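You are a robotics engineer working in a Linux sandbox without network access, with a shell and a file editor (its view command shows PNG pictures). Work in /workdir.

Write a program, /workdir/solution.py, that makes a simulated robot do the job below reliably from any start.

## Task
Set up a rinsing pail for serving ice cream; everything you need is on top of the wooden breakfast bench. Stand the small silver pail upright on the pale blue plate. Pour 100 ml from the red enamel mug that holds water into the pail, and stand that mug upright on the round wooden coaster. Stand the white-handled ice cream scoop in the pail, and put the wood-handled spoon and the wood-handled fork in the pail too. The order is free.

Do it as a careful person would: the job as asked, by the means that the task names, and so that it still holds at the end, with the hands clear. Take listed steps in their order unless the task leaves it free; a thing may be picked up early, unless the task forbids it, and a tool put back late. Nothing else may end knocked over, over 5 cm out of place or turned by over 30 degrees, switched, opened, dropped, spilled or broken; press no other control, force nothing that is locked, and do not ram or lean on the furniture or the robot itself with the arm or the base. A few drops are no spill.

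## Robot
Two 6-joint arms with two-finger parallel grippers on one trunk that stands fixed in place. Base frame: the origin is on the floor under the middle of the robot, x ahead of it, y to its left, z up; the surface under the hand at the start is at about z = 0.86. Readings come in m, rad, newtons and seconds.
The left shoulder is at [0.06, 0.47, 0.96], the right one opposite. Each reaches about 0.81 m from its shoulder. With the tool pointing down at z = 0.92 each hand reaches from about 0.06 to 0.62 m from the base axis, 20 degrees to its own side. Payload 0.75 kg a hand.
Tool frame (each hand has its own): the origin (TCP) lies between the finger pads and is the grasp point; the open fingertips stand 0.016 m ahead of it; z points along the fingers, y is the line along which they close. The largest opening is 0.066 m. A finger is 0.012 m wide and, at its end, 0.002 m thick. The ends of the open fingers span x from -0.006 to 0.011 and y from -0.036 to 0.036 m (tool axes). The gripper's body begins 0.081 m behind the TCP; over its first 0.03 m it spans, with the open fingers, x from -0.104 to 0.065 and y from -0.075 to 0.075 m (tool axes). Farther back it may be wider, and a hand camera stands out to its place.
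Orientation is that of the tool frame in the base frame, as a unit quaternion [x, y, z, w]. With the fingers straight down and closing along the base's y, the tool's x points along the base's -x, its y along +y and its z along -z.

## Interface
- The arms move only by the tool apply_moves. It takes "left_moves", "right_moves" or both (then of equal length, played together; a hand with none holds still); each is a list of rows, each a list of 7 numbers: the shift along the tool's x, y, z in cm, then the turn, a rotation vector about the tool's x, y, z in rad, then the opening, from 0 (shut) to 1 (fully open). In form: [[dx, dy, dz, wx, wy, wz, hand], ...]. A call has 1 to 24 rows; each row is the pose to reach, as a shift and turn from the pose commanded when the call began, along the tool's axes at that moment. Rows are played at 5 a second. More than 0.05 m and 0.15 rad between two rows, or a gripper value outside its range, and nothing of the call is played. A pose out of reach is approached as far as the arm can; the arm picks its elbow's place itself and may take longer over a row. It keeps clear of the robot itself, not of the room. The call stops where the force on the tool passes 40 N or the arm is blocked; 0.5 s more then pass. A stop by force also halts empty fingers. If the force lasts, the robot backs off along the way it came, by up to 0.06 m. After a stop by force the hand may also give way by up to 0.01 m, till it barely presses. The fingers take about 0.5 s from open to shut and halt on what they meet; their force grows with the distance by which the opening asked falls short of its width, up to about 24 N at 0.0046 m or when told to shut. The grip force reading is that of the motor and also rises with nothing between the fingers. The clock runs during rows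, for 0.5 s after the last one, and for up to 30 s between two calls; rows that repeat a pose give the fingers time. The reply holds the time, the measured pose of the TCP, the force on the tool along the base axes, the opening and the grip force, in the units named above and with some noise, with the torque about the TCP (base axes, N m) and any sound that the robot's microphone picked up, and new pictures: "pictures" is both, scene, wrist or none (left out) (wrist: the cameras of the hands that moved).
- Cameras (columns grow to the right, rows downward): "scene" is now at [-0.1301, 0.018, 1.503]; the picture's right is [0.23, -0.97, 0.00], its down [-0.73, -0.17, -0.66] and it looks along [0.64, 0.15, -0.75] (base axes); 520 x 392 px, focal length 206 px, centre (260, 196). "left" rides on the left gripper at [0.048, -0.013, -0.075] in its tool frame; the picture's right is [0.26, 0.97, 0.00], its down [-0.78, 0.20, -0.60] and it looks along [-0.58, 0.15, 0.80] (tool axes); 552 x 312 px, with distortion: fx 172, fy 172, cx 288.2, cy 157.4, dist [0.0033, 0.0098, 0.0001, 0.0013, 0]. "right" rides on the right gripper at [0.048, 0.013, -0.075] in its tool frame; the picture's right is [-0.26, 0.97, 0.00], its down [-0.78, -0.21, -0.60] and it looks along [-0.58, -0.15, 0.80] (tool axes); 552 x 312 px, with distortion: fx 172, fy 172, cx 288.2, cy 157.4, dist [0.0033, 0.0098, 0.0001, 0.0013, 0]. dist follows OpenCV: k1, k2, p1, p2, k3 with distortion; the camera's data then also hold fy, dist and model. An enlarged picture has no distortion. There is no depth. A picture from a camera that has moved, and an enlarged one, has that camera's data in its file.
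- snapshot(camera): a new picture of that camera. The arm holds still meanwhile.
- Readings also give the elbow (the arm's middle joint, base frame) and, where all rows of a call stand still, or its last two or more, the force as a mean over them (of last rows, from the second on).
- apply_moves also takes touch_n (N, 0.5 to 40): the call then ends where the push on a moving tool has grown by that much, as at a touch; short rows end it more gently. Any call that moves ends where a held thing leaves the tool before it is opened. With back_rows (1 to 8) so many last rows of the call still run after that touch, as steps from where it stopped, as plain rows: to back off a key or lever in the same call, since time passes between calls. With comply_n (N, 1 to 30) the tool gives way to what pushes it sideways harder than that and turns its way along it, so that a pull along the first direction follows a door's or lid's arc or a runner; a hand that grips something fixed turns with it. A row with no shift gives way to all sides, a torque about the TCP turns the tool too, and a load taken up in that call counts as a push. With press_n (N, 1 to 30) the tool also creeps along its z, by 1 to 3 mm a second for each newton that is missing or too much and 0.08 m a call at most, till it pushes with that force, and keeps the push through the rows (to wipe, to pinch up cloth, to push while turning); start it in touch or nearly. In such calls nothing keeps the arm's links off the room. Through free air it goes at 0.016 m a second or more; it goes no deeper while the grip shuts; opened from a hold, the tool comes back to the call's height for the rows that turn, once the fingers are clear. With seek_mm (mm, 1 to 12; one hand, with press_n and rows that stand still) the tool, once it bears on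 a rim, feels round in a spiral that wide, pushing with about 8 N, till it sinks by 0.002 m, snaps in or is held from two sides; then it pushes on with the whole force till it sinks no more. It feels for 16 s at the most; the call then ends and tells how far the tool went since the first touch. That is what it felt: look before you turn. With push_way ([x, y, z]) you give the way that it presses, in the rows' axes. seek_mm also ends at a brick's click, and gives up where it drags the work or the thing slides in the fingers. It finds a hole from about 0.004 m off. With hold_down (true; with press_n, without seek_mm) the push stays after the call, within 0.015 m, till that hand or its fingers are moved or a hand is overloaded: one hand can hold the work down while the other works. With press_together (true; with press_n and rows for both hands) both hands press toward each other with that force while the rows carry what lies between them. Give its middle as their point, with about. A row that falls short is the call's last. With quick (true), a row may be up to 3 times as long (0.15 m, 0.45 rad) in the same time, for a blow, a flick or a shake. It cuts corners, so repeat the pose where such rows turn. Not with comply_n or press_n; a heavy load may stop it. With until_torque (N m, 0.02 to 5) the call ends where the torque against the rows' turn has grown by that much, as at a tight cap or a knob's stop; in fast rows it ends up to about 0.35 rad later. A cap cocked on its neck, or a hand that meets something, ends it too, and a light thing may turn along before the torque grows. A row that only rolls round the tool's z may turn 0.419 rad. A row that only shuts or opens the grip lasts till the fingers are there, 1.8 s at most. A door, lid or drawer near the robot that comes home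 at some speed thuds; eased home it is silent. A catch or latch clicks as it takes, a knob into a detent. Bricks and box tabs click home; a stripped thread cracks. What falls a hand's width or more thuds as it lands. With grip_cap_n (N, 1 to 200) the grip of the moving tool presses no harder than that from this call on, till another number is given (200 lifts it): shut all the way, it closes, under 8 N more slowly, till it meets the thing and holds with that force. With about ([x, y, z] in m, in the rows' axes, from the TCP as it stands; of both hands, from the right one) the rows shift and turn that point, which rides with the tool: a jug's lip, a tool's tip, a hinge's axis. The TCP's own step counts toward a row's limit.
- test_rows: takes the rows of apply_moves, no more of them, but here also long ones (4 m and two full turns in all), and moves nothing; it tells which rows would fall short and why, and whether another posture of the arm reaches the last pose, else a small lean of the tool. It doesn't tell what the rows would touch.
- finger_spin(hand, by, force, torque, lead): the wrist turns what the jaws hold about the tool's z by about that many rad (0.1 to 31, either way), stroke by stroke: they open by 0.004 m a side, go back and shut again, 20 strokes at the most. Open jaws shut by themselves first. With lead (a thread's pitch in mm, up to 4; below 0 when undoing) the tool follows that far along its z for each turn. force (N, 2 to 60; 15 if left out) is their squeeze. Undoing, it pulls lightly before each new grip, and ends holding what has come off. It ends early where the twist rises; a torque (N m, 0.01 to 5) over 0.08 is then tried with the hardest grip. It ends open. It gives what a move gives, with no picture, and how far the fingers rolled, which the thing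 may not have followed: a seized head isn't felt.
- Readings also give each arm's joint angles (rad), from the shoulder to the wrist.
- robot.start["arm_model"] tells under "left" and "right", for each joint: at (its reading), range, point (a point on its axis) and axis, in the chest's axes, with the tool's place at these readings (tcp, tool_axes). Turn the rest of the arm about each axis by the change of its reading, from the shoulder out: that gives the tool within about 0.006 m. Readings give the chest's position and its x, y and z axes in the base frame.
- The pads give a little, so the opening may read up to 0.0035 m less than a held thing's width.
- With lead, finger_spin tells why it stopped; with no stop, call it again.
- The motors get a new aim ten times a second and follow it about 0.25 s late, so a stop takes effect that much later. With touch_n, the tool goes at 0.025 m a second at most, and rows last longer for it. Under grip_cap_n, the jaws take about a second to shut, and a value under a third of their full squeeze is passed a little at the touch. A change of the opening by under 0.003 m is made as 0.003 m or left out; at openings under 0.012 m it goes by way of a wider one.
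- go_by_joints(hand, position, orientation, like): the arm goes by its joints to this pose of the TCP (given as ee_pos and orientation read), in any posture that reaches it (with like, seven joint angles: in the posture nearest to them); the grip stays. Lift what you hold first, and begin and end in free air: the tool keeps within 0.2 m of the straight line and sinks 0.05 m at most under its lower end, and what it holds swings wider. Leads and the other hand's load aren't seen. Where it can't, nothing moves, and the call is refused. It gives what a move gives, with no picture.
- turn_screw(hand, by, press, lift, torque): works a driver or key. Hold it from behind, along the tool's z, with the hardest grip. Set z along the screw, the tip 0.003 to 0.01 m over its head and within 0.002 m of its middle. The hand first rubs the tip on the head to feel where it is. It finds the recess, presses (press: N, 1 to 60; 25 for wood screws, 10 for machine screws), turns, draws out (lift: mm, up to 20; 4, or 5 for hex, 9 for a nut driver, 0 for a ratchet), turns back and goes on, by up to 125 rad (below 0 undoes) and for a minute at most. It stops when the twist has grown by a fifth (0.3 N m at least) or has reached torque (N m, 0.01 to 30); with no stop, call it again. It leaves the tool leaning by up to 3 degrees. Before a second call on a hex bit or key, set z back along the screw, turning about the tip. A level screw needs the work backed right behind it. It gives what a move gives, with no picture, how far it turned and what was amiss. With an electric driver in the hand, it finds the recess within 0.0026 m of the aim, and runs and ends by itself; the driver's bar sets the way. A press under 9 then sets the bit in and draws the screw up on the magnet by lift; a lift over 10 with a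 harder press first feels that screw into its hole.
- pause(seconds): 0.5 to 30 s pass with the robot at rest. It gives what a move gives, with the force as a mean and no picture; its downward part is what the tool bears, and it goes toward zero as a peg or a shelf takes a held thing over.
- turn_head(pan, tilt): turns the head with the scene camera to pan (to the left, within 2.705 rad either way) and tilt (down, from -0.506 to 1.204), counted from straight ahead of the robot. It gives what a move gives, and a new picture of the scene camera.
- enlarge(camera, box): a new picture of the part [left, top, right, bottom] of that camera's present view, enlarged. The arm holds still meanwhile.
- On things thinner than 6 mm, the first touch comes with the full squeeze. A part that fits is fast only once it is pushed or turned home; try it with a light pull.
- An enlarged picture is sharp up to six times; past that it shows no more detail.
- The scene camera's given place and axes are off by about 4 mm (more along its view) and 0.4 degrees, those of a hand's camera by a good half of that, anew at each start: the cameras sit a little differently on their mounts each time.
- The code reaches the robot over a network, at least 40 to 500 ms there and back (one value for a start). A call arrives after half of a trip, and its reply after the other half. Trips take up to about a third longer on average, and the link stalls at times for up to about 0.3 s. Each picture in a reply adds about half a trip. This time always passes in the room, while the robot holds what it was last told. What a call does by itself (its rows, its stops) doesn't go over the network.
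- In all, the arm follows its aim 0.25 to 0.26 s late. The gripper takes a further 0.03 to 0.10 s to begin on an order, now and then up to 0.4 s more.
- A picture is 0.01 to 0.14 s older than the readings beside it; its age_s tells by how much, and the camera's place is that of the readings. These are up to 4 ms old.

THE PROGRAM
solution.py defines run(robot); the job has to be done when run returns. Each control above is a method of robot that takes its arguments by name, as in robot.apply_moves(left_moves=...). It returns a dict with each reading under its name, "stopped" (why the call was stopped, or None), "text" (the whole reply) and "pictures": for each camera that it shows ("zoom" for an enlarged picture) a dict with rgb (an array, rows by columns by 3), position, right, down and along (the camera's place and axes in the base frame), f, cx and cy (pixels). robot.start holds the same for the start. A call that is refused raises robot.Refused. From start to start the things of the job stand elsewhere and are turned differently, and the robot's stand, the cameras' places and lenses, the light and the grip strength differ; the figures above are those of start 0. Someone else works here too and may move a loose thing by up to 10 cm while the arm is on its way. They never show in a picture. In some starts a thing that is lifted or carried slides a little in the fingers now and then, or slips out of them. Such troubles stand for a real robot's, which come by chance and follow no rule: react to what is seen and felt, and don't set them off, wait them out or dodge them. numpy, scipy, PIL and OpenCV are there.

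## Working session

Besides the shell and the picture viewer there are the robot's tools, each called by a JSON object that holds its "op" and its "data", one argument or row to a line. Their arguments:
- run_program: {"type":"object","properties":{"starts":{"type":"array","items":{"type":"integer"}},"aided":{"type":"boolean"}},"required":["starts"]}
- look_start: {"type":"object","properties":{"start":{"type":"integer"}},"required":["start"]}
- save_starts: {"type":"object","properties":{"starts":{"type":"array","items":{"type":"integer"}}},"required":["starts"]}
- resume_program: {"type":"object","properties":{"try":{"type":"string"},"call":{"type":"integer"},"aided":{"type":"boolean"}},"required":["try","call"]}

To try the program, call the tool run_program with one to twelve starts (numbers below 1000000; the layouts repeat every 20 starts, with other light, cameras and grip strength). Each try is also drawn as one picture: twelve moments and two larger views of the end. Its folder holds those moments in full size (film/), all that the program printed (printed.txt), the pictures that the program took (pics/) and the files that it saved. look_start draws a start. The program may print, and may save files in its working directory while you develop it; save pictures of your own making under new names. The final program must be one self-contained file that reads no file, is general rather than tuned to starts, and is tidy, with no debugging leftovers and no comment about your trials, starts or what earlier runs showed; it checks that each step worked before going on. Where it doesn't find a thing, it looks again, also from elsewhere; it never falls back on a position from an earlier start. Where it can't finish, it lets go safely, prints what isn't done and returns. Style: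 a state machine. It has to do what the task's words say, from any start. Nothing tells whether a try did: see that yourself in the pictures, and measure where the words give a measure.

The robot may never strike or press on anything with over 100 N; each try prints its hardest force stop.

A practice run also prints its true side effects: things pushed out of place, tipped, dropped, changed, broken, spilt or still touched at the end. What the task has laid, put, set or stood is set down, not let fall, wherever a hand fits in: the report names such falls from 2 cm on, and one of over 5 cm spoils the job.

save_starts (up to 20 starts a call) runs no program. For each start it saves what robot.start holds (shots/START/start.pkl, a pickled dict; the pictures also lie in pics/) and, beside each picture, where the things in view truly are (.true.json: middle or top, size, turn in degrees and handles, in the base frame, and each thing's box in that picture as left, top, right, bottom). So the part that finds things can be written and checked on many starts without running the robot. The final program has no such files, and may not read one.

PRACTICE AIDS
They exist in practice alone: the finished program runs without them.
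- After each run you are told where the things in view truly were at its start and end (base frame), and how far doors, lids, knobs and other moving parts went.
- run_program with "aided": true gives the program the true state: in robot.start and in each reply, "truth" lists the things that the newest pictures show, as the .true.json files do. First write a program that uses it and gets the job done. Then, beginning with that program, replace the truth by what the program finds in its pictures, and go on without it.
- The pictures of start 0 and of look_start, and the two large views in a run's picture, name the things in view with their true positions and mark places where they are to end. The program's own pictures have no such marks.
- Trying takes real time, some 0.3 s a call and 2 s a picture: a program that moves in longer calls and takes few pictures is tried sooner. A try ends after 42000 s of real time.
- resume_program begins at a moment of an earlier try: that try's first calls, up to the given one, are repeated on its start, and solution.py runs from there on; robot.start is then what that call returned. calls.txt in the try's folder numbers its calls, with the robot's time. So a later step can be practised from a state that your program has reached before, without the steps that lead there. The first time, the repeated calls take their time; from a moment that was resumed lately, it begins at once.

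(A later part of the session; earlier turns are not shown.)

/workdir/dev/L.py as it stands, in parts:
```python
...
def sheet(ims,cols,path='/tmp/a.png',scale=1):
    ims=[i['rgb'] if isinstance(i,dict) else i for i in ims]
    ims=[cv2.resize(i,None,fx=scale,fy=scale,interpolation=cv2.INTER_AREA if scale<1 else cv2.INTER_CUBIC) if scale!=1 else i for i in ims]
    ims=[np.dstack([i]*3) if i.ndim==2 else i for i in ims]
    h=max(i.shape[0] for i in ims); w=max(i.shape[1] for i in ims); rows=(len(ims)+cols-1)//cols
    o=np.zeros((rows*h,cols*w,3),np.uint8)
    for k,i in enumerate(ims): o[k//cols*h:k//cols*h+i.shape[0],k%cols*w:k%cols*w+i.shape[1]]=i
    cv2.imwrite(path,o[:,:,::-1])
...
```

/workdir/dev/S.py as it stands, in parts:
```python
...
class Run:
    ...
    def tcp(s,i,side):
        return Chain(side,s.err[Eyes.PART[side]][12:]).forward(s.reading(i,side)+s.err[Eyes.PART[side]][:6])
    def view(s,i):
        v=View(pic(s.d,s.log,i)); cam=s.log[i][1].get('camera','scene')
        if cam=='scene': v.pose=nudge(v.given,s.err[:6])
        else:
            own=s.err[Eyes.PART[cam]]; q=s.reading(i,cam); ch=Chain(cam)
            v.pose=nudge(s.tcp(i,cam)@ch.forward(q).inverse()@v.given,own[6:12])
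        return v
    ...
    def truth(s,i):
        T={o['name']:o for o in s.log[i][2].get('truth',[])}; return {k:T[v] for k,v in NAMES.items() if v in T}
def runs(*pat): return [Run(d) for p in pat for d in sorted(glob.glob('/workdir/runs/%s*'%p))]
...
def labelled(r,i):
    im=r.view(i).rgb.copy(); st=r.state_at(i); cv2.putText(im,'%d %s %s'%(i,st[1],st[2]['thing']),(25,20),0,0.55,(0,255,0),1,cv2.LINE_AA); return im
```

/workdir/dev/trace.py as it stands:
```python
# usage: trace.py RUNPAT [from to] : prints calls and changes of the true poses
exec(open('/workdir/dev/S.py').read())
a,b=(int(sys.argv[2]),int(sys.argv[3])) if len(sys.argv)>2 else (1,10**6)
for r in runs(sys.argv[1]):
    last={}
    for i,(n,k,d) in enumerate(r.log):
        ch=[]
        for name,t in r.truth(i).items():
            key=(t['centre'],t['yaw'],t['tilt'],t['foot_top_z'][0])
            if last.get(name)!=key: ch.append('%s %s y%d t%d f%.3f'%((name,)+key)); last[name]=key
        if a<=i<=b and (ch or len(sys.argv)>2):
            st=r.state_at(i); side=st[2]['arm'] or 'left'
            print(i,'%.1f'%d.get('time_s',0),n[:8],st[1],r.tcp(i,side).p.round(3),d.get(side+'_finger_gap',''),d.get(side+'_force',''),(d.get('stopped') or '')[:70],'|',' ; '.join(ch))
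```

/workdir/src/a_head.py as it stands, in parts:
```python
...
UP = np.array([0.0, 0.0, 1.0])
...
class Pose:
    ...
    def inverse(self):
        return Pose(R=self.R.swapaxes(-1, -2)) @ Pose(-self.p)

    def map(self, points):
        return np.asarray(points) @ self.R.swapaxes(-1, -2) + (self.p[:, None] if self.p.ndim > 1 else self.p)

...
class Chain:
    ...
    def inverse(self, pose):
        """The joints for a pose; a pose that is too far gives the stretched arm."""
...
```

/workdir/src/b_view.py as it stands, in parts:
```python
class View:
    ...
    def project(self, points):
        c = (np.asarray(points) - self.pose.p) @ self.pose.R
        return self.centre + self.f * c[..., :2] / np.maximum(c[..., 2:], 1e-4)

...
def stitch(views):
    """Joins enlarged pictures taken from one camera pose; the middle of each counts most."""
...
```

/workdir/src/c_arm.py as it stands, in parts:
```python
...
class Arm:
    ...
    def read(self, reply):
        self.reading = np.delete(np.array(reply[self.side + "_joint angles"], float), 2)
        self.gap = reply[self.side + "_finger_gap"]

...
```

```bash
cd /workdir && cat > dev/inhand.py <<'E'
# true centre (and handle) of the held thing in the tool frame, mm; prints changes > 2.5 mm
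exec(open('/workdir/dev/S.py').read())
for r in runs(*sys.argv[1:]):
    print('==',r.name); last=None
    for i,(n,k,d) in enumerate(r.log):
        if n!='apply_moves' or 'refused' in d: continue
        side='left' if 'left_moves' in k else 'right'
        if k[side+'_moves'][-1][-1]>0: last=None; continue
        st=r.state_at(i); t=r.truth(i).get(st[2]['thing'])
        if not t: continue
        c=1000*r.tcp(i,side).inverse().map(np.array([t['centre']]+t.get('handles',[])[:1])).ravel()
        if last is None or np.abs(c-last).max()>2.5:
            print(' ' if last is not None else st[2]['thing'],i,st[1],'z%.3f'%r.tcp(i,side).p[2],c.round().astype(int) if last is None else (c-first).round().astype(int),'gap',d[side+'_finger_gap'],'F',d[side+'_gripper_force'],'tilt',t['tilt'],'foot',t['foot_top_z'][0])
            if last is None: first=c
            last=c
E
python3 dev/inhand.py 017 018
```

```text
== 017_start0
pail 60 take z0.940 [-18 -62  30] gap 0.0065 F 24.1 tilt 2 foot 0.858
  76 bear z0.955 [-2  3  2] gap 0.0067 F 23.7 tilt 2 foot 0.872
mug 101 take z0.929 [-15 -34  30 -63 -19  29] gap 0.0057 F 24.1 tilt 0 foot 0.86
  107 bear z1.071 [-3  3  0 -2  3  0] gap 0.0057 F 23.6 tilt 0 foot 1.003
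  108 bear z1.068 [-2  6  1 -1  6 -1] gap 0.0057 F 24.6 tilt 0 foot 0.999
  114 gauge z1.057 [-1  7  3  0  6  3] gap 0.0057 F 24.0 tilt 40 foot 0.952
  118 gauge z1.070 [-1  7  0  0  7 -1] gap 0.0055 F 24.3 tilt 0 foot 1.001
scoop 157 take z0.878 [49 -2 52 17 -3 23] gap 0.0262 F 24.3 tilt 0 foot 0.86
  163 travel z1.210 [-3  2  2 -3  2  2] gap 0.0262 F 24.0 tilt 64 foot 1.06
spoon 197 take z0.877 [-65   0  29] gap 0.014 F 24.0 tilt 0 foot 0.86
  203 travel z1.032 [-4 -1  0] gap 0.014 F 24.1 tilt 60 foot 1.004
  204 travel z1.137 [-3  3  1] gap 0.014 F 23.9 tilt 112 foot 0.994
fork 261 take z0.875 [71  0 10] gap 0.014 F 23.8 tilt 0 foot 0.86
  267 travel z1.172 [ 2 -4  1] gap 0.014 F 23.9 tilt 57 foot 1.063
  273 travel z1.032 [ 0 -3 21] gap 0.014 F 23.7 tilt 127 foot 0.9
== 017_start1
pail 60 take z0.946 [-24 -51  34] gap 0.0043 F 33.5 tilt 1 foot 0.86
  61 take z0.973 [-13   3  25] gap 0.0022 F 33.1 tilt 1 foot 0.859
  65 bear z0.982 [-15   8  29] gap 0.0022 F 33.1 tilt 6 foot 0.856
  66 bear z0.988 [ 59 -54  92] gap 0.0 F 25.7 tilt 0 foot 0.86
pail 92 take z0.944 [-17 -50  33] gap 0.0061 F 33.2 tilt 3 foot 0.858
  98 bear z0.982 [5 0 1] gap 0.0061 F 33.1 tilt 3 foot 0.896
mug 134 take z0.928 [23 24 30 72 24 28] gap 0.0034 F 33.4 tilt 0 foot 0.86
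  140 bear z1.069 [ 5 11  1  5 11  0] gap 0.0034 F 33.4 tilt 0 foot 1.0
  155 bear z1.075 [-6 23  1 -6 23  0] gap 0.0032 F 32.8 tilt 2 foot 1.004
scoop 189 take z0.879 [ 58 -11  39  21 -10  18] gap 0.0262 F 32.8 tilt 0 foot 0.86
  195 travel z1.142 [ 4 11 -4  5 11 -6] gap 0.0261 F 32.9 tilt 59 foot 0.995
spoon 234 take z0.876 [-61   5  11] gap 0.0138 F 33.4 tilt 1 foot 0.86
  240 travel z1.148 [  1 -10   7] gap 0.0138 F 33.2 tilt 76 foot 1.007
fork 276 take z0.876 [79  6 11] gap 0.0139 F 33.4 tilt 0 foot 0.86
  282 travel z1.148 [ 2  0 -5] gap 0.0138 F 33.4 tilt 89 foot 0.995
  288 travel z1.038 [ -1   2 -11] gap 0.0139 F 33.1 tilt 87 foot 0.889
== 017_start2
pail 60 take z0.943 [-14  54  36] gap 0.0046 F 27.0 tilt 2 foot 0.858
  71 bear z0.965 [-2  0  3] gap 0.0046 F 27.3 tilt 2 foot 0.878
mug 102 take z0.928 [ 24 -35  30  73 -36  27] gap 0.0035 F 27.0 tilt 1 foot 0.86
  108 bear z1.069 [-1  4  0 -1  3  1] gap 0.0035 F 26.6 tilt 0 foot 1.0
  124 bear z1.073 [1 1 1 1 2 2] gap 0.0032 F 27.2 tilt 1 foot 1.003
scoop 158 take z0.880 [60 -3 23 19 -1 12] gap 0.0262 F 26.5 tilt 0 foot 0.86
  164 travel z1.139 [-1  4 -1 -1  3 -2] gap 0.0262 F 26.8 tilt 53 foot 1.001
spoon 199 take z0.876 [ 32 -57  19] gap 0.0 F 21.3 tilt 0 foot 0.86
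spoon 231 take z0.875 [67  5 11] gap 0.014 F 26.9 tilt 0 foot 0.86
  237 travel z1.265 [ 3 -1  4] gap 0.0138 F 27.3 tilt 76 foot 1.114
fork 278 take z0.876 [-70  -3  -7] gap 0.0138 F 27.1 tilt 0 foot 0.86
  284 travel z1.295 [-5  0  4] gap 0.0138 F 27.5 tilt 71 foot 1.164
  291 travel z1.032 [-6  2 24] gap 0.0138 F 27.0 tilt 114 foot 0.885
== 018_start3
pail 60 take z0.943 [15 57 32] gap 0.0041 F 29.3 tilt 5 foot 0.857
mug 102 take z0.927 [ 16 -35  30  65 -34  28] gap 0.0034 F 30.1 tilt 0 foot 0.86
scoop 159 take z0.878 [-57   1   5 -13   1   5] gap 0.026 F 30.4 tilt 1 foot 0.86
  165 travel z1.131 [ 0 -1  3  0 -2  2] gap 0.026 F 30.2 tilt 57 foot 0.994
spoon 200 take z0.876 [62  2 46] gap 0.0139 F 29.9 tilt 0 foot 0.86
  211 travel z1.024 [-2  1 -3] gap 0.0139 F 29.9 tilt 110 foot 0.876
== 018_start4
pail 60 take z0.945 [-18  57  36] gap 0.0042 F 32.7 tilt 2 foot 0.859
  66 bear z0.986 [-15  -1  27] gap 0.0022 F 33.2 tilt 0 foot 0.873
  74 bear z0.980 [-13  -4  22] gap 0.0026 F 32.9 tilt 0 foot 0.873
mug 102 take z0.928 [-17 -36  30 -65 -36  28] gap 0.0035 F 32.9 tilt 1 foot 0.86
  108 bear z1.071 [0 2 4 0 2 5] gap 0.0035 F 33.5 tilt 1 foot 0.997
  118 gauge z1.071 [ 1  1  8  0  1 10] gap 0.0032 F 32.8 tilt 2 foot 0.993
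  132 bear z0.945 [ 0 -2  7  0 -2  6] gap 0.0032 F 32.9 tilt 1 foot 0.868
scoop 156 take z0.879 [65  3  6 22  3  6] gap 0.0259 F 33.2 tilt 0 foot 0.86
  157 take z0.905 [-3 -1 26 -3 -1 26] gap 0.0269 F 0.1 tilt 1 foot 0.859
scoop 185 take z0.879 [65  3  6 22  3  6] gap 0.0259 F 33.0 tilt 1 foot 0.859
  191 travel z1.135 [ 2 -3  4  2 -3  1] gap 0.0259 F 33.5 tilt 57 foot 0.989
spoon 229 take z0.876 [-67   1  12] gap 0.0138 F 33.3 tilt 1 foot 0.86
fork 274 take z0.877 [-54   0  27] gap 0.0138 F 32.4 tilt 0 foot 0.86
  279 carry z0.932 [0 0 3] gap 0.0138 F 33.5 tilt 3 foot 0.907
  281 travel z1.144 [ 1 -2  9] gap 0.0138 F 32.7 tilt 112 foot 1.002
  285 travel z1.055 [-1 -3 -6] gap 0.0138 F 33.2 tilt 103 foot 0.91
== 018_start5
pail 60 take z0.941 [-16 -56  31] gap 0.0063 F 32.8 tilt 3 foot 0.858
mug 102 take z0.927 [20 31 29 69 29 27] gap 0.0038 F 32.6 tilt 1 foot 0.86
  108 bear z1.067 [0 4 1 1 3 1] gap 0.0038 F 33.3 tilt 0 foot 0.999
  124 bear z1.070 [0 7 0 0 7 0] gap 0.0036 F 32.9 tilt 1 foot 1.002
== 018_start6
pail 60 take z0.944 [-21 -60  32] gap 0.0061 F 28.8 tilt 3 foot 0.858
  66 bear z0.982 [ 2  3 -1] gap 0.0059 F 29.7 tilt 3 foot 0.897
mug 102 take z0.930 [24 25 31 65 -4 28] gap 0.0038 F 29.3 tilt 3 foot 0.86
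  108 bear z1.070 [-5  5  0 -6  4  0] gap 0.0038 F 28.4 tilt 3 foot 1.0
  114 gauge z1.058 [-5  3 -3 -5  3 -3] gap 0.0038 F 29.2 tilt 39 foot 0.951
  115 gauge z1.050 [-5  1 -4 -5  2 -4] gap 0.0036 F 28.9 tilt 74 foot 0.949
  118 gauge z1.072 [-5  4 -1 -5  4 -1] gap 0.0034 F 29.4 tilt 3 foot 1.002
scoop 159 take z0.879 [55 -1 36 17  0 16] gap 0.0263 F 29.3 tilt 0 foot 0.86
  165 travel z1.144 [-3  5 -1 -2  5 -1] gap 0.0263 F 29.1 tilt 56 foot 1.002
== 018_start7
pail 60 take z0.943 [-15 -60  34] gap 0.0059 F 33.4 tilt 4 foot 0.857
  71 bear z0.964 [3 0 2] gap 0.0056 F 33.3 tilt 6 foot 0.878
mug 102 take z0.927 [-14 -31  29 -62 -20  27] gap 0.0056 F 32.5 tilt 1 foot 0.859
scoop 159 take z0.878 [-54   1   5 -11  -1   5] gap 0.0263 F 33.1 tilt 1 foot 0.86
  165 travel z1.132 [0 0 6 0 1 1] gap 0.0263 F 33.1 tilt 58 foot 0.995
spoon 200 take z0.875 [50  0 38] gap 0.0141 F 33.2 tilt 0 foot 0.86
  206 travel z1.269 [-1 -1  4] gap 0.0137 F 32.8 tilt 77 foot 1.126
  207 travel z1.138 [ 4 -1  6] gap 0.0137 F 33.1 tilt 113 foot 0.998
fork 262 take z0.876 [77  0 11] gap 0.0141 F 33.4 tilt 0 foot 0.86
== 018_start8
pail 60 take z0.945 [-13  56  38] gap 0.0043 F 33.4 tilt 3 foot 0.858
  66 bear z0.983 [-1  3  2] gap 0.0043 F 33.5 tilt 2 foot 0.896
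mug 101 take z0.927 [ 20 -30  29  70 -30  26] gap 0.0035 F 32.8 tilt 0 foot 0.86
  107 bear z1.068 [-1  2  1 -3  1  1] gap 0.0035 F 32.9 tilt 1 foot 0.999
  113 gauge z1.055 [-1 -1  4 -2 -1  4] gap 0.0035 F 32.7 tilt 38 foot 0.956
  114 gauge z1.052 [-1 -4  5 -1 -4  5] gap 0.0031 F 33.2 tilt 72 foot 0.96
  117 gauge z1.069 [-2  1  0 -2  0  0] gap 0.0031 F 32.7 tilt 0 foot 1.001
  134 bear z0.936 [-2 -2 -1 -3 -2  0] gap 0.0031 F 32.8 tilt 0 foot 0.869
scoop 158 take z0.878 [-59  -3   4 -17  -4   5] gap 0.0261 F 33.0 tilt 1 foot 0.86
spoon 198 take z0.876 [63  1 11] gap 0.0137 F 33.2 tilt 0 foot 0.86
  204 travel z1.144 [ 3 -4  3] gap 0.0137 F 33.1 tilt 53 foot 1.019
  205 travel z1.141 [ 6 -5  4] gap 0.0137 F 33.3 tilt 99 foot 0.991
  211 travel z1.020 [ 5 -6  7] gap 0.0137 F 32.6 tilt 102 foot 0.872
== 018_start9
pail 60 take z0.945 [-19  56  34] gap 0.0047 F 33.4 tilt 2 foot 0.858
mug 101 take z0.930 [ 19 -34  32  69 -34  29] gap 0.0034 F 33.2 tilt 0 foot 0.86
  114 gauge z1.051 [-2  0 -2 -2 -1 -3] gap 0.0031 F 32.9 tilt 79 foot 0.969
  117 gauge z1.073 [-1 -2  1 -2 -2  0] gap 0.0031 F 32.8 tilt 0 foot 1.002
scoop 174 take z0.878 [56  2 36 19  2 16] gap 0.026 F 33.3 tilt 1 foot 0.86
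  181 travel z1.146 [ 2 -3 -1  1 -2 -1] gap 0.026 F 33.0 tilt 58 foot 1.0
spoon 217 take z0.865 [54 -1 51] gap 0.0136 F 33.0 tilt 0 foot 0.86
  223 travel z1.145 [ 3 -3  2] gap 0.0136 F 32.6 tilt 64 foot 0.998
fork 257 take z0.876 [57  1 26] gap 0.0139 F 32.7 tilt 0 foot 0.86
  270 travel z1.026 [-6 -1 10] gap 0.0139 F 33.0 tilt 116 foot 0.901
```

```bash
cd /workdir
cat > /tmp/t.py <<'E'
exec(open('/workdir/dev/S.py').read())
ims=[]
for r in runs('018_start4','018_start9','018_start7','018_start8'):
    P=[i for i in r.pics() if r.state_at(i)[2]['thing'] in('scoop','spoon','fork') and r.log[i][1].get('camera')=='scene' and abs(r.view(i).f-1000)>20 and r.view(i).f>850]
    ims+=[labelled(r,i) for i in P[-5:]]
    for i in P[-5:]: print(r.name,i,{k:(v['centre'],v['yaw'],v['tilt'],v['foot_top_z']) for k,v in r.truth(i).items() if k in('scoop','spoon','fork')})
sheet(ims,5,scale=0.78)
E
python3 /tmp/t.py
```

```text
018_start4 244 {'scoop': ([0.364, 0.192, 0.947], -165.0, 47, [0.869, 1.025]), 'spoon': ([0.305, 0.215, 0.966], -178.0, 92, [0.882, 1.05]), 'fork': ([0.271, -0.147, 0.864], -82.0, 0, [0.86, 0.869])}
018_start4 251 {'scoop': ([0.364, 0.192, 0.947], -164.0, 46, [0.869, 1.025]), 'spoon': ([0.328, 0.203, 0.933], -94.0, 44, [0.87, 0.995]), 'fork': ([0.271, -0.147, 0.864], -82.0, 0, [0.86, 0.869])}
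018_start4 284 {'scoop': ([0.364, 0.192, 0.947], -164.0, 46, [0.869, 1.025]), 'spoon': ([0.328, 0.203, 0.933], -94.0, 44, [0.87, 0.995]), 'fork': ([0.338, 0.153, 1.092], 136.0, 112, [1.002, 1.183])}
018_start4 286 {'scoop': ([0.363, 0.2, 0.946], -159.0, 46, [0.869, 1.023]), 'spoon': ([0.328, 0.206, 0.933], -99.0, 44, [0.87, 0.996]), 'fork': ([0.329, 0.145, 1.004], 136.0, 103, [0.91, 1.098])}
018_start4 294 {'scoop': ([0.362, 0.2, 0.945], -160.0, 45, [0.869, 1.022]), 'spoon': ([0.328, 0.207, 0.933], -99.0, 44, [0.87, 0.996]), 'fork': ([0.368, 0.05, 0.864], -79.0, 0, [0.86, 0.869])}
018_start9 228 {'scoop': ([0.357, 0.212, 0.948], -167.0, 48, [0.868, 1.027]), 'spoon': ([0.351, 0.155, 0.954], 14.0, 64, [0.874, 1.034]), 'fork': ([0.283, -0.111, 0.864], 115.0, 0, [0.86, 0.869])}
018_start9 235 {'scoop': ([0.357, 0.212, 0.948], -167.0, 48, [0.868, 1.027]), 'spoon': ([0.351, 0.176, 0.935], 0.0, 47, [0.869, 1.002]), 'fork': ([0.283, -0.111, 0.864], 115.0, 0, [0.86, 0.869])}
018_start9 269 {'scoop': ([0.357, 0.212, 0.948], -167.0, 48, [0.868, 1.027]), 'spoon': ([0.351, 0.176, 0.935], 0.0, 47, [0.869, 1.002]), 'fork': ([0.298, 0.175, 1.088], 143.0, 104, [0.999, 1.177])}
018_start9 271 {'scoop': ([0.356, 0.223, 0.949], -161.0, 50, [0.866, 1.032]), 'spoon': ([0.352, 0.177, 0.935], -2.0, 47, [0.868, 1.002]), 'fork': ([0.302, 0.186, 0.982], 142.0, 116, [0.901, 1.063])}
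018_start9 279 {'scoop': ([0.356, 0.223, 0.949], -161.0, 50, [0.866, 1.032]), 'spoon': ([0.352, 0.177, 0.935], -3.0, 47, [0.869, 1.002]), 'fork': ([0.275, 0.072, 0.864], 36.0, 180, [0.86, 0.869])}
018_start7 219 {'scoop': ([0.324, 0.138, 0.946], 55.0, 46, [0.867, 1.025]), 'spoon': ([0.348, 0.127, 0.939], -160.0, 133, [0.873, 1.006]), 'fork': ([0.286, -0.095, 0.864], 90.0, 0, [0.86, 0.869])}
018_start7 239 {'scoop': ([0.324, 0.138, 0.946], 55.0, 46, [0.867, 1.025]), 'spoon': ([0.348, 0.127, 0.939], -160.0, 133, [0.873, 1.006]), 'fork': ([0.317, -0.149, 0.864], 84.0, 0, [0.86, 0.869])}
018_start7 275 {'scoop': ([0.324, 0.138, 0.946], 55.0, 46, [0.867, 1.025]), 'spoon': ([0.348, 0.127, 0.939], -160.0, 133, [0.873, 1.006]), 'fork': ([0.393, 0.148, 1.093], -180.0, 90, [1.0, 1.187])}
018_start7 277 {'scoop': ([0.324, 0.138, 0.946], 55.0, 46, [0.867, 1.025]), 'spoon': ([0.348, 0.127, 0.939], -160.0, 133, [0.873, 1.006]), 'fork': ([0.393, 0.15, 0.97], 180.0, 90, [0.877, 1.064])}
018_start7 284 {'scoop': ([0.324, 0.138, 0.946], 55.0, 46, [0.867, 1.025]), 'spoon': ([0.342, 0.129, 0.938], -154.0, 135, [0.873, 1.002]), 'fork': ([0.369, 0.128, 0.948], -127.0, 131, [0.873, 1.022])}
018_start8 169 {'scoop': ([0.422, 0.173, 0.958], 71.0, 58, [0.869, 1.048]), 'spoon': ([0.343, -0.149, 0.864], 122.0, 0, [0.86, 0.869]), 'fork': ([0.385, -0.045, 0.864], 90.0, 0, [0.86, 0.869])}
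018_start8 176 {'scoop': ([0.429, 0.177, 0.946], 76.0, 45, [0.868, 1.023]), 'spoon': ([0.343, -0.149, 0.864], 122.0, 0, [0.86, 0.869]), 'fork': ([0.385, -0.045, 0.864], 90.0, 0, [0.86, 0.869])}
018_start8 210 {'scoop': ([0.429, 0.177, 0.946], 76.0, 45, [0.868, 1.023]), 'spoon': ([0.471, 0.166, 1.083], 175.0, 100, [0.996, 1.169]), 'fork': ([0.385, -0.045, 0.864], 90.0, 0, [0.86, 0.869])}
018_start8 212 {'scoop': ([0.424, 0.177, 0.946], 75.0, 46, [0.868, 1.025]), 'spoon': ([0.472, 0.17, 0.957], 175.0, 102, [0.872, 1.043]), 'fork': ([0.385, -0.045, 0.864], 90.0, 0, [0.86, 0.869])}
018_start8 220 {'scoop': ([0.424, 0.177, 0.946], 75.0, 46, [0.868, 1.025]), 'spoon': ([0.459, 0.17, 0.946], -142.0, 128, [0.876, 1.015]), 'fork': ([0.385, -0.045, 0.864], 90.0, 0, [0.86, 0.869])}
```

View /tmp/a.png

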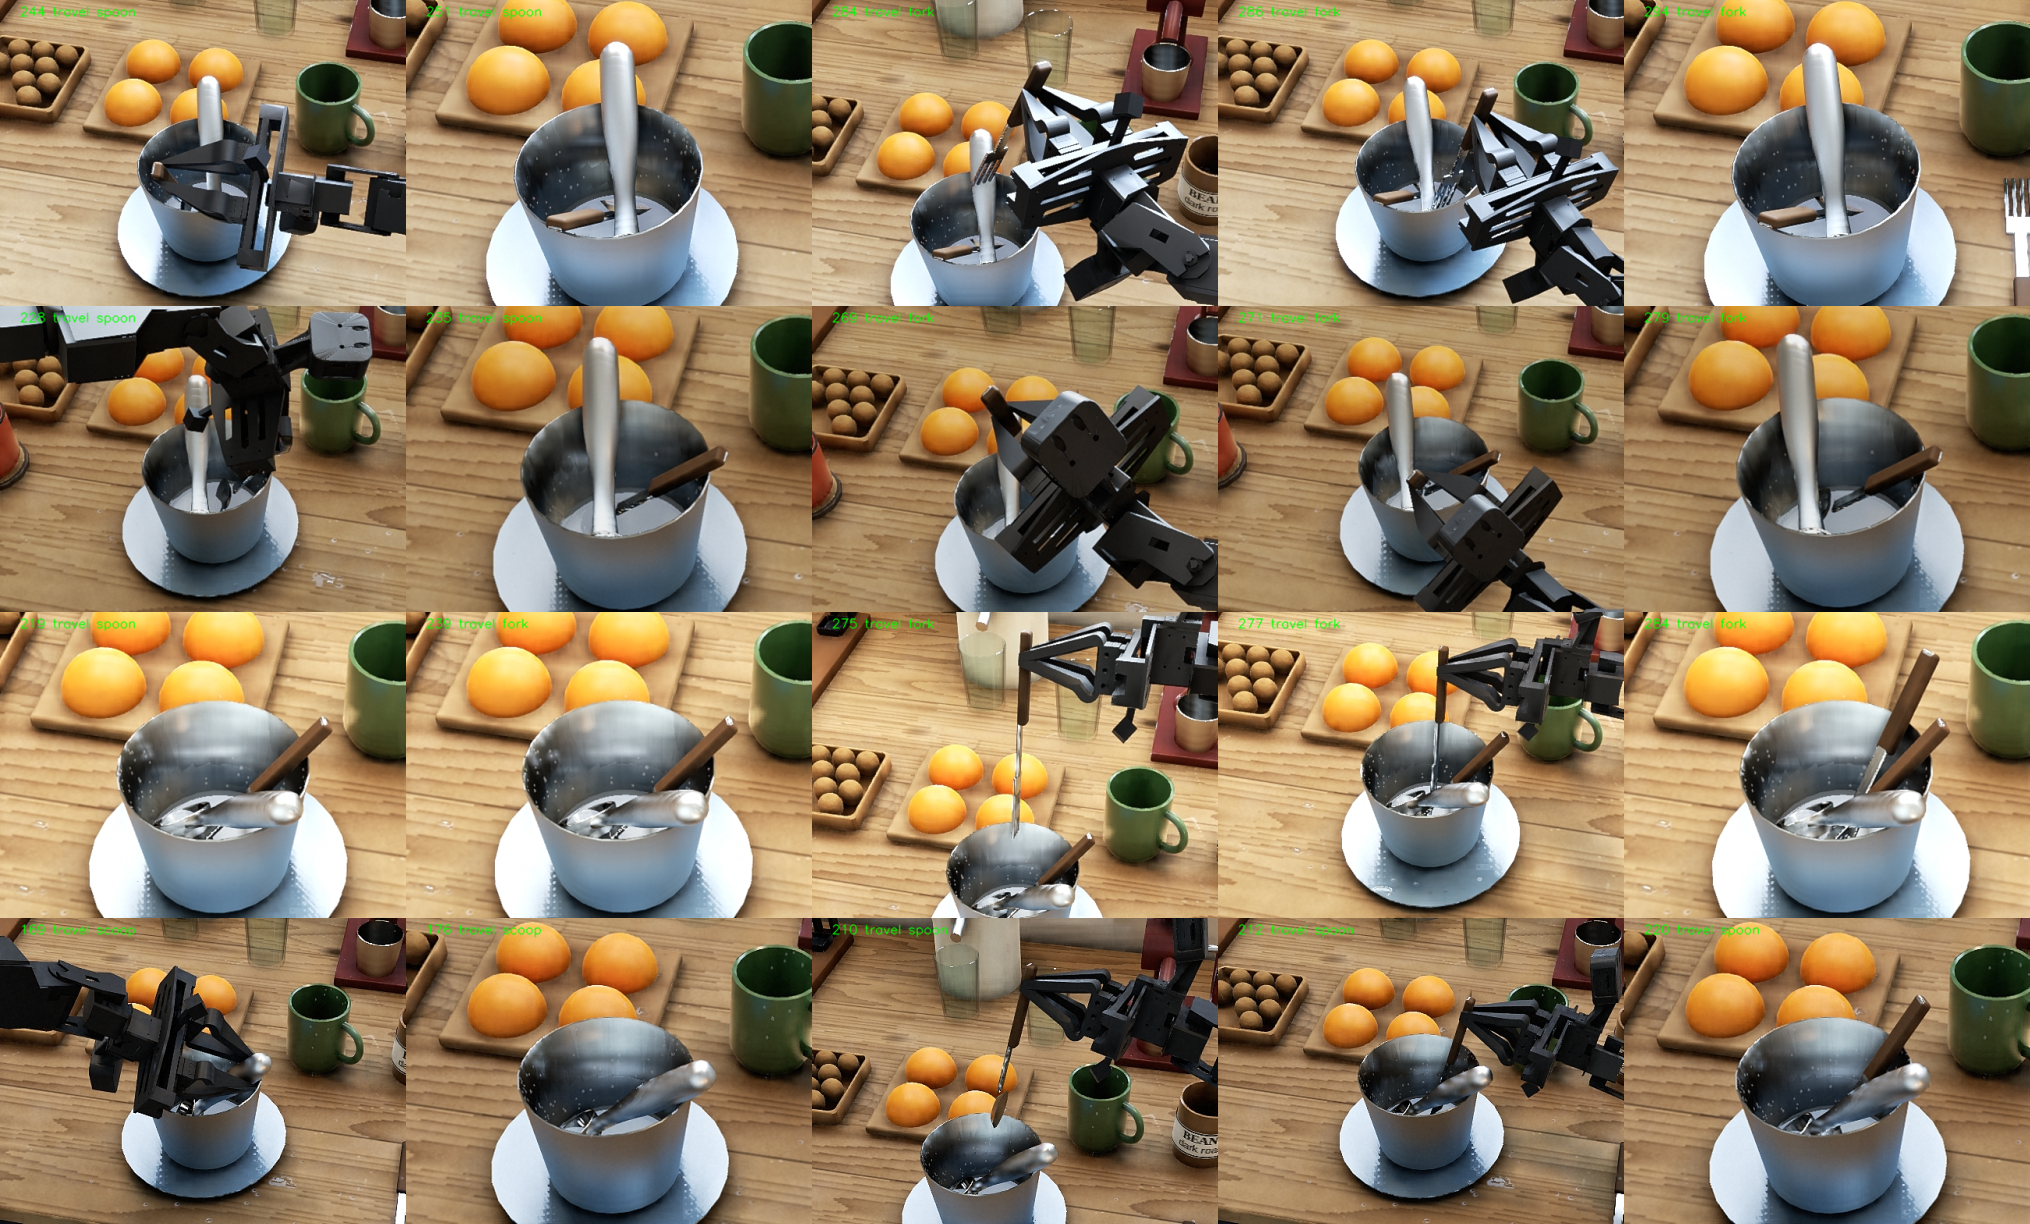

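```bash
cd /workdir && cat >> dev/S.py <<'E'
def _surveys(s):
    I=[i for i in s.pics() if s.log[i][0]=='enlarge' and abs(s.log[i][2]['pictures']['zoom']['f']-760)<8]
    return [I[k:k+4] for k in range(0,len(I),4)]
def _sv(s,k): return stitch([s.view(j) for j in s.surveys()[k]])
Run.surveys=_surveys; Run.sv=_sv
def crop(v,p,h=90,k=2):
    u,w=v.project(p).astype(int); im=cv2.copyMakeBorder(v.rgb,h,h,h,h,0)[max(w,0):max(w,0)+2*h,max(u,0):max(u,0)+2*h]
    return cv2.resize(im,None,fx=k,fy=k,interpolation=cv2.INTER_CUBIC)
E
cat > /tmp/t.py <<'E'
exec(open('/workdir/dev/S.py').read())
ims=[]
for r in runs('017','018'):
    v=r.sv(-1); T=r.truth(r.surveys()[-1][0]); c=np.array(r.T['coaster']['centre'])
    ims.append(crop(v,c+0.04*UP,95))
sheet(ims,5)
cv2.imwrite('/tmp/b.png',v.rgb[:,:,::-1])
E
python3 /tmp/t.py
```

```text
(no output)
```

View /tmp/a.png

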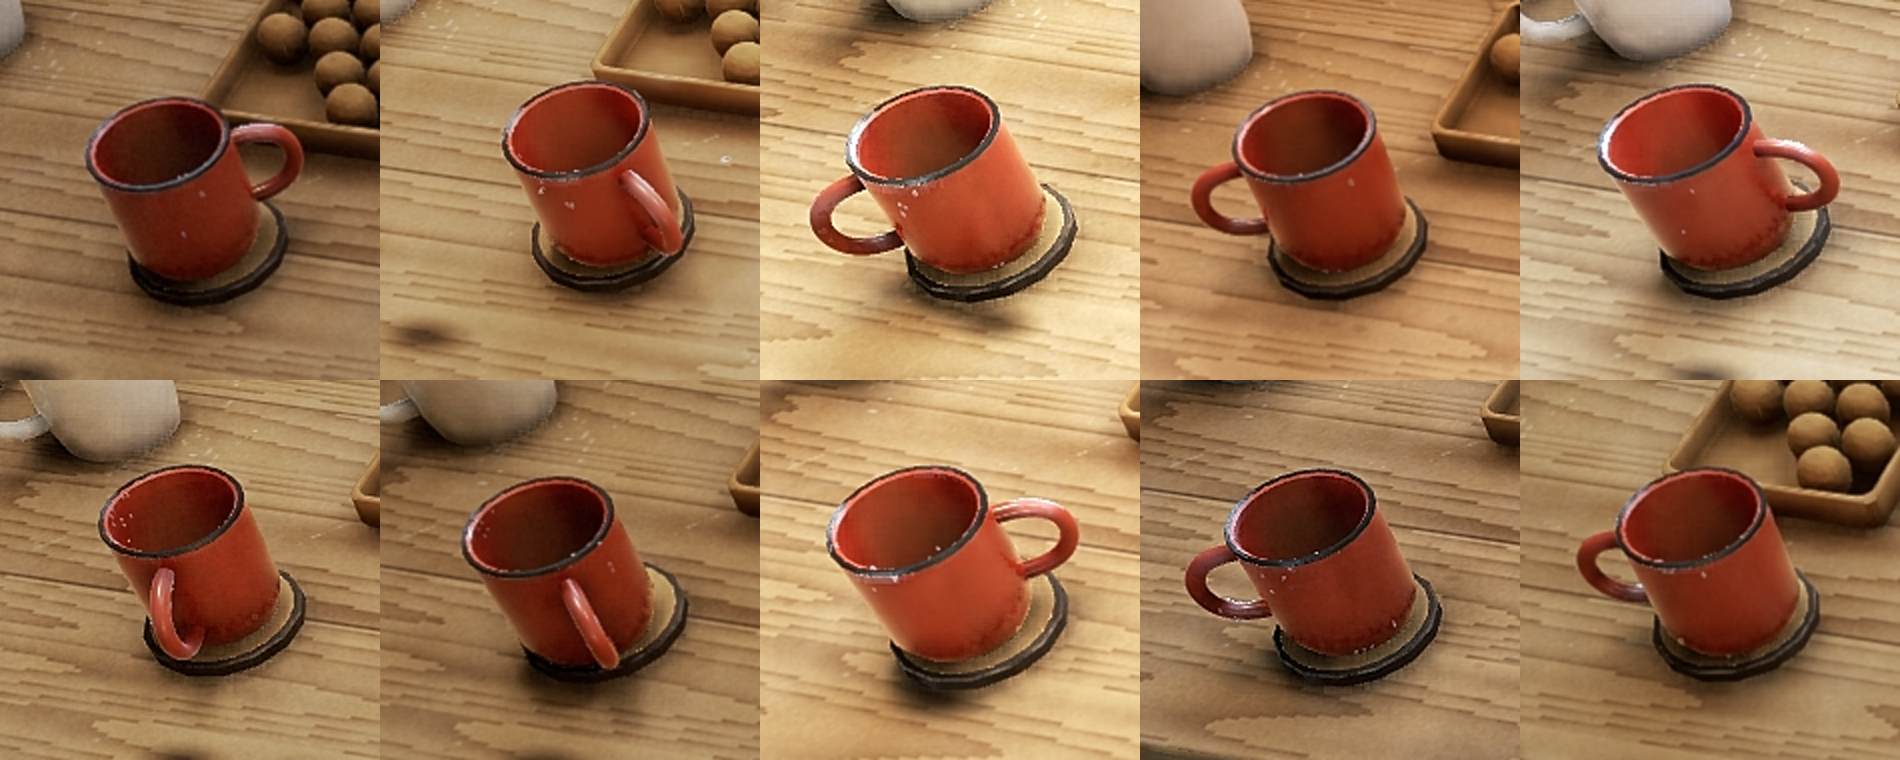

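View /tmp/b.png

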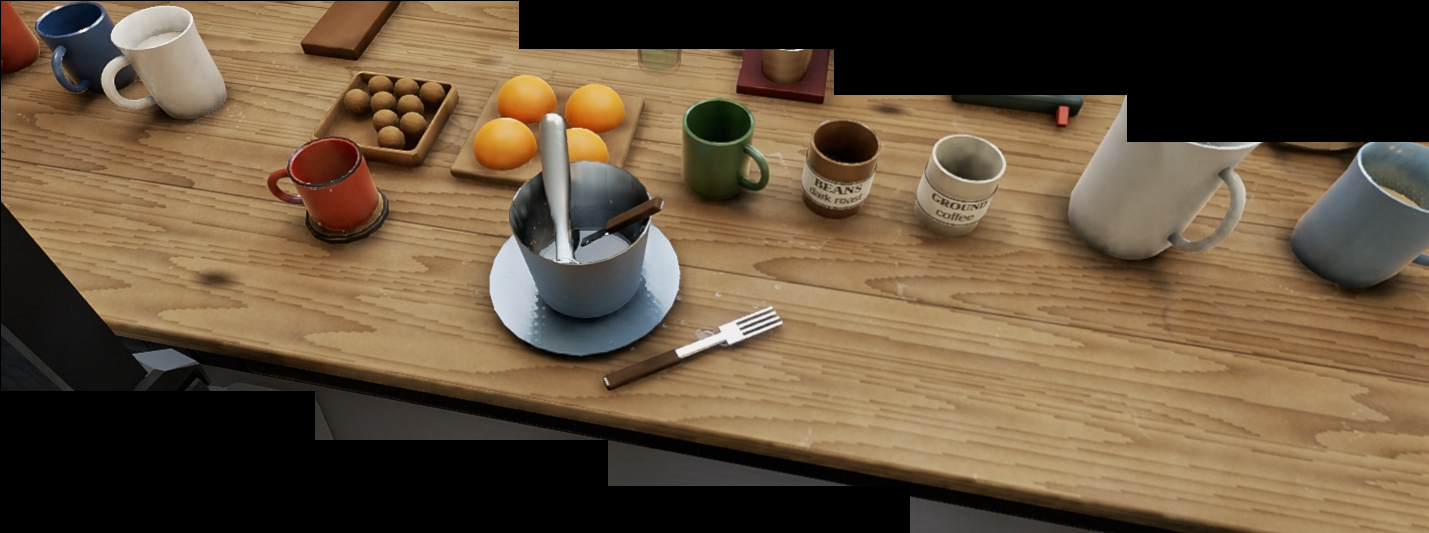

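```bash
cd /workdir && cat > /tmp/t.py <<'E'
exec(open('/workdir/dev/S.py').read())
ims=[]
for r in runs('017_start0','018_start4','018_start9','018_start7'):
    for name in('scoop','spoon','fork'):
        i0=[s[0] for s in r.states('carry') if s[2]['thing']==name][-1]
        P=[i for i in r.pics() if i>i0][:2]
        ims+=[labelled(r,i) for i in P]
sheet(ims,6,scale=0.62)
ims=[]
for r in runs('017_start0','018_start4','018_start9','018_start7'):
    for name in('pail','mug'):
        i0=[s[0] for s in r.states('take') if s[2]['thing']==name][-1]
        P=[i for i in r.pics() if i>i0-2 and r.log[i][0]=='snapshot'][:3]
        ims+=[labelled(r,i) for i in P]
sheet(ims,6,'/tmp/b.png',scale=0.62)
E
python3 /tmp/t.py
```

```text
(no output)
```

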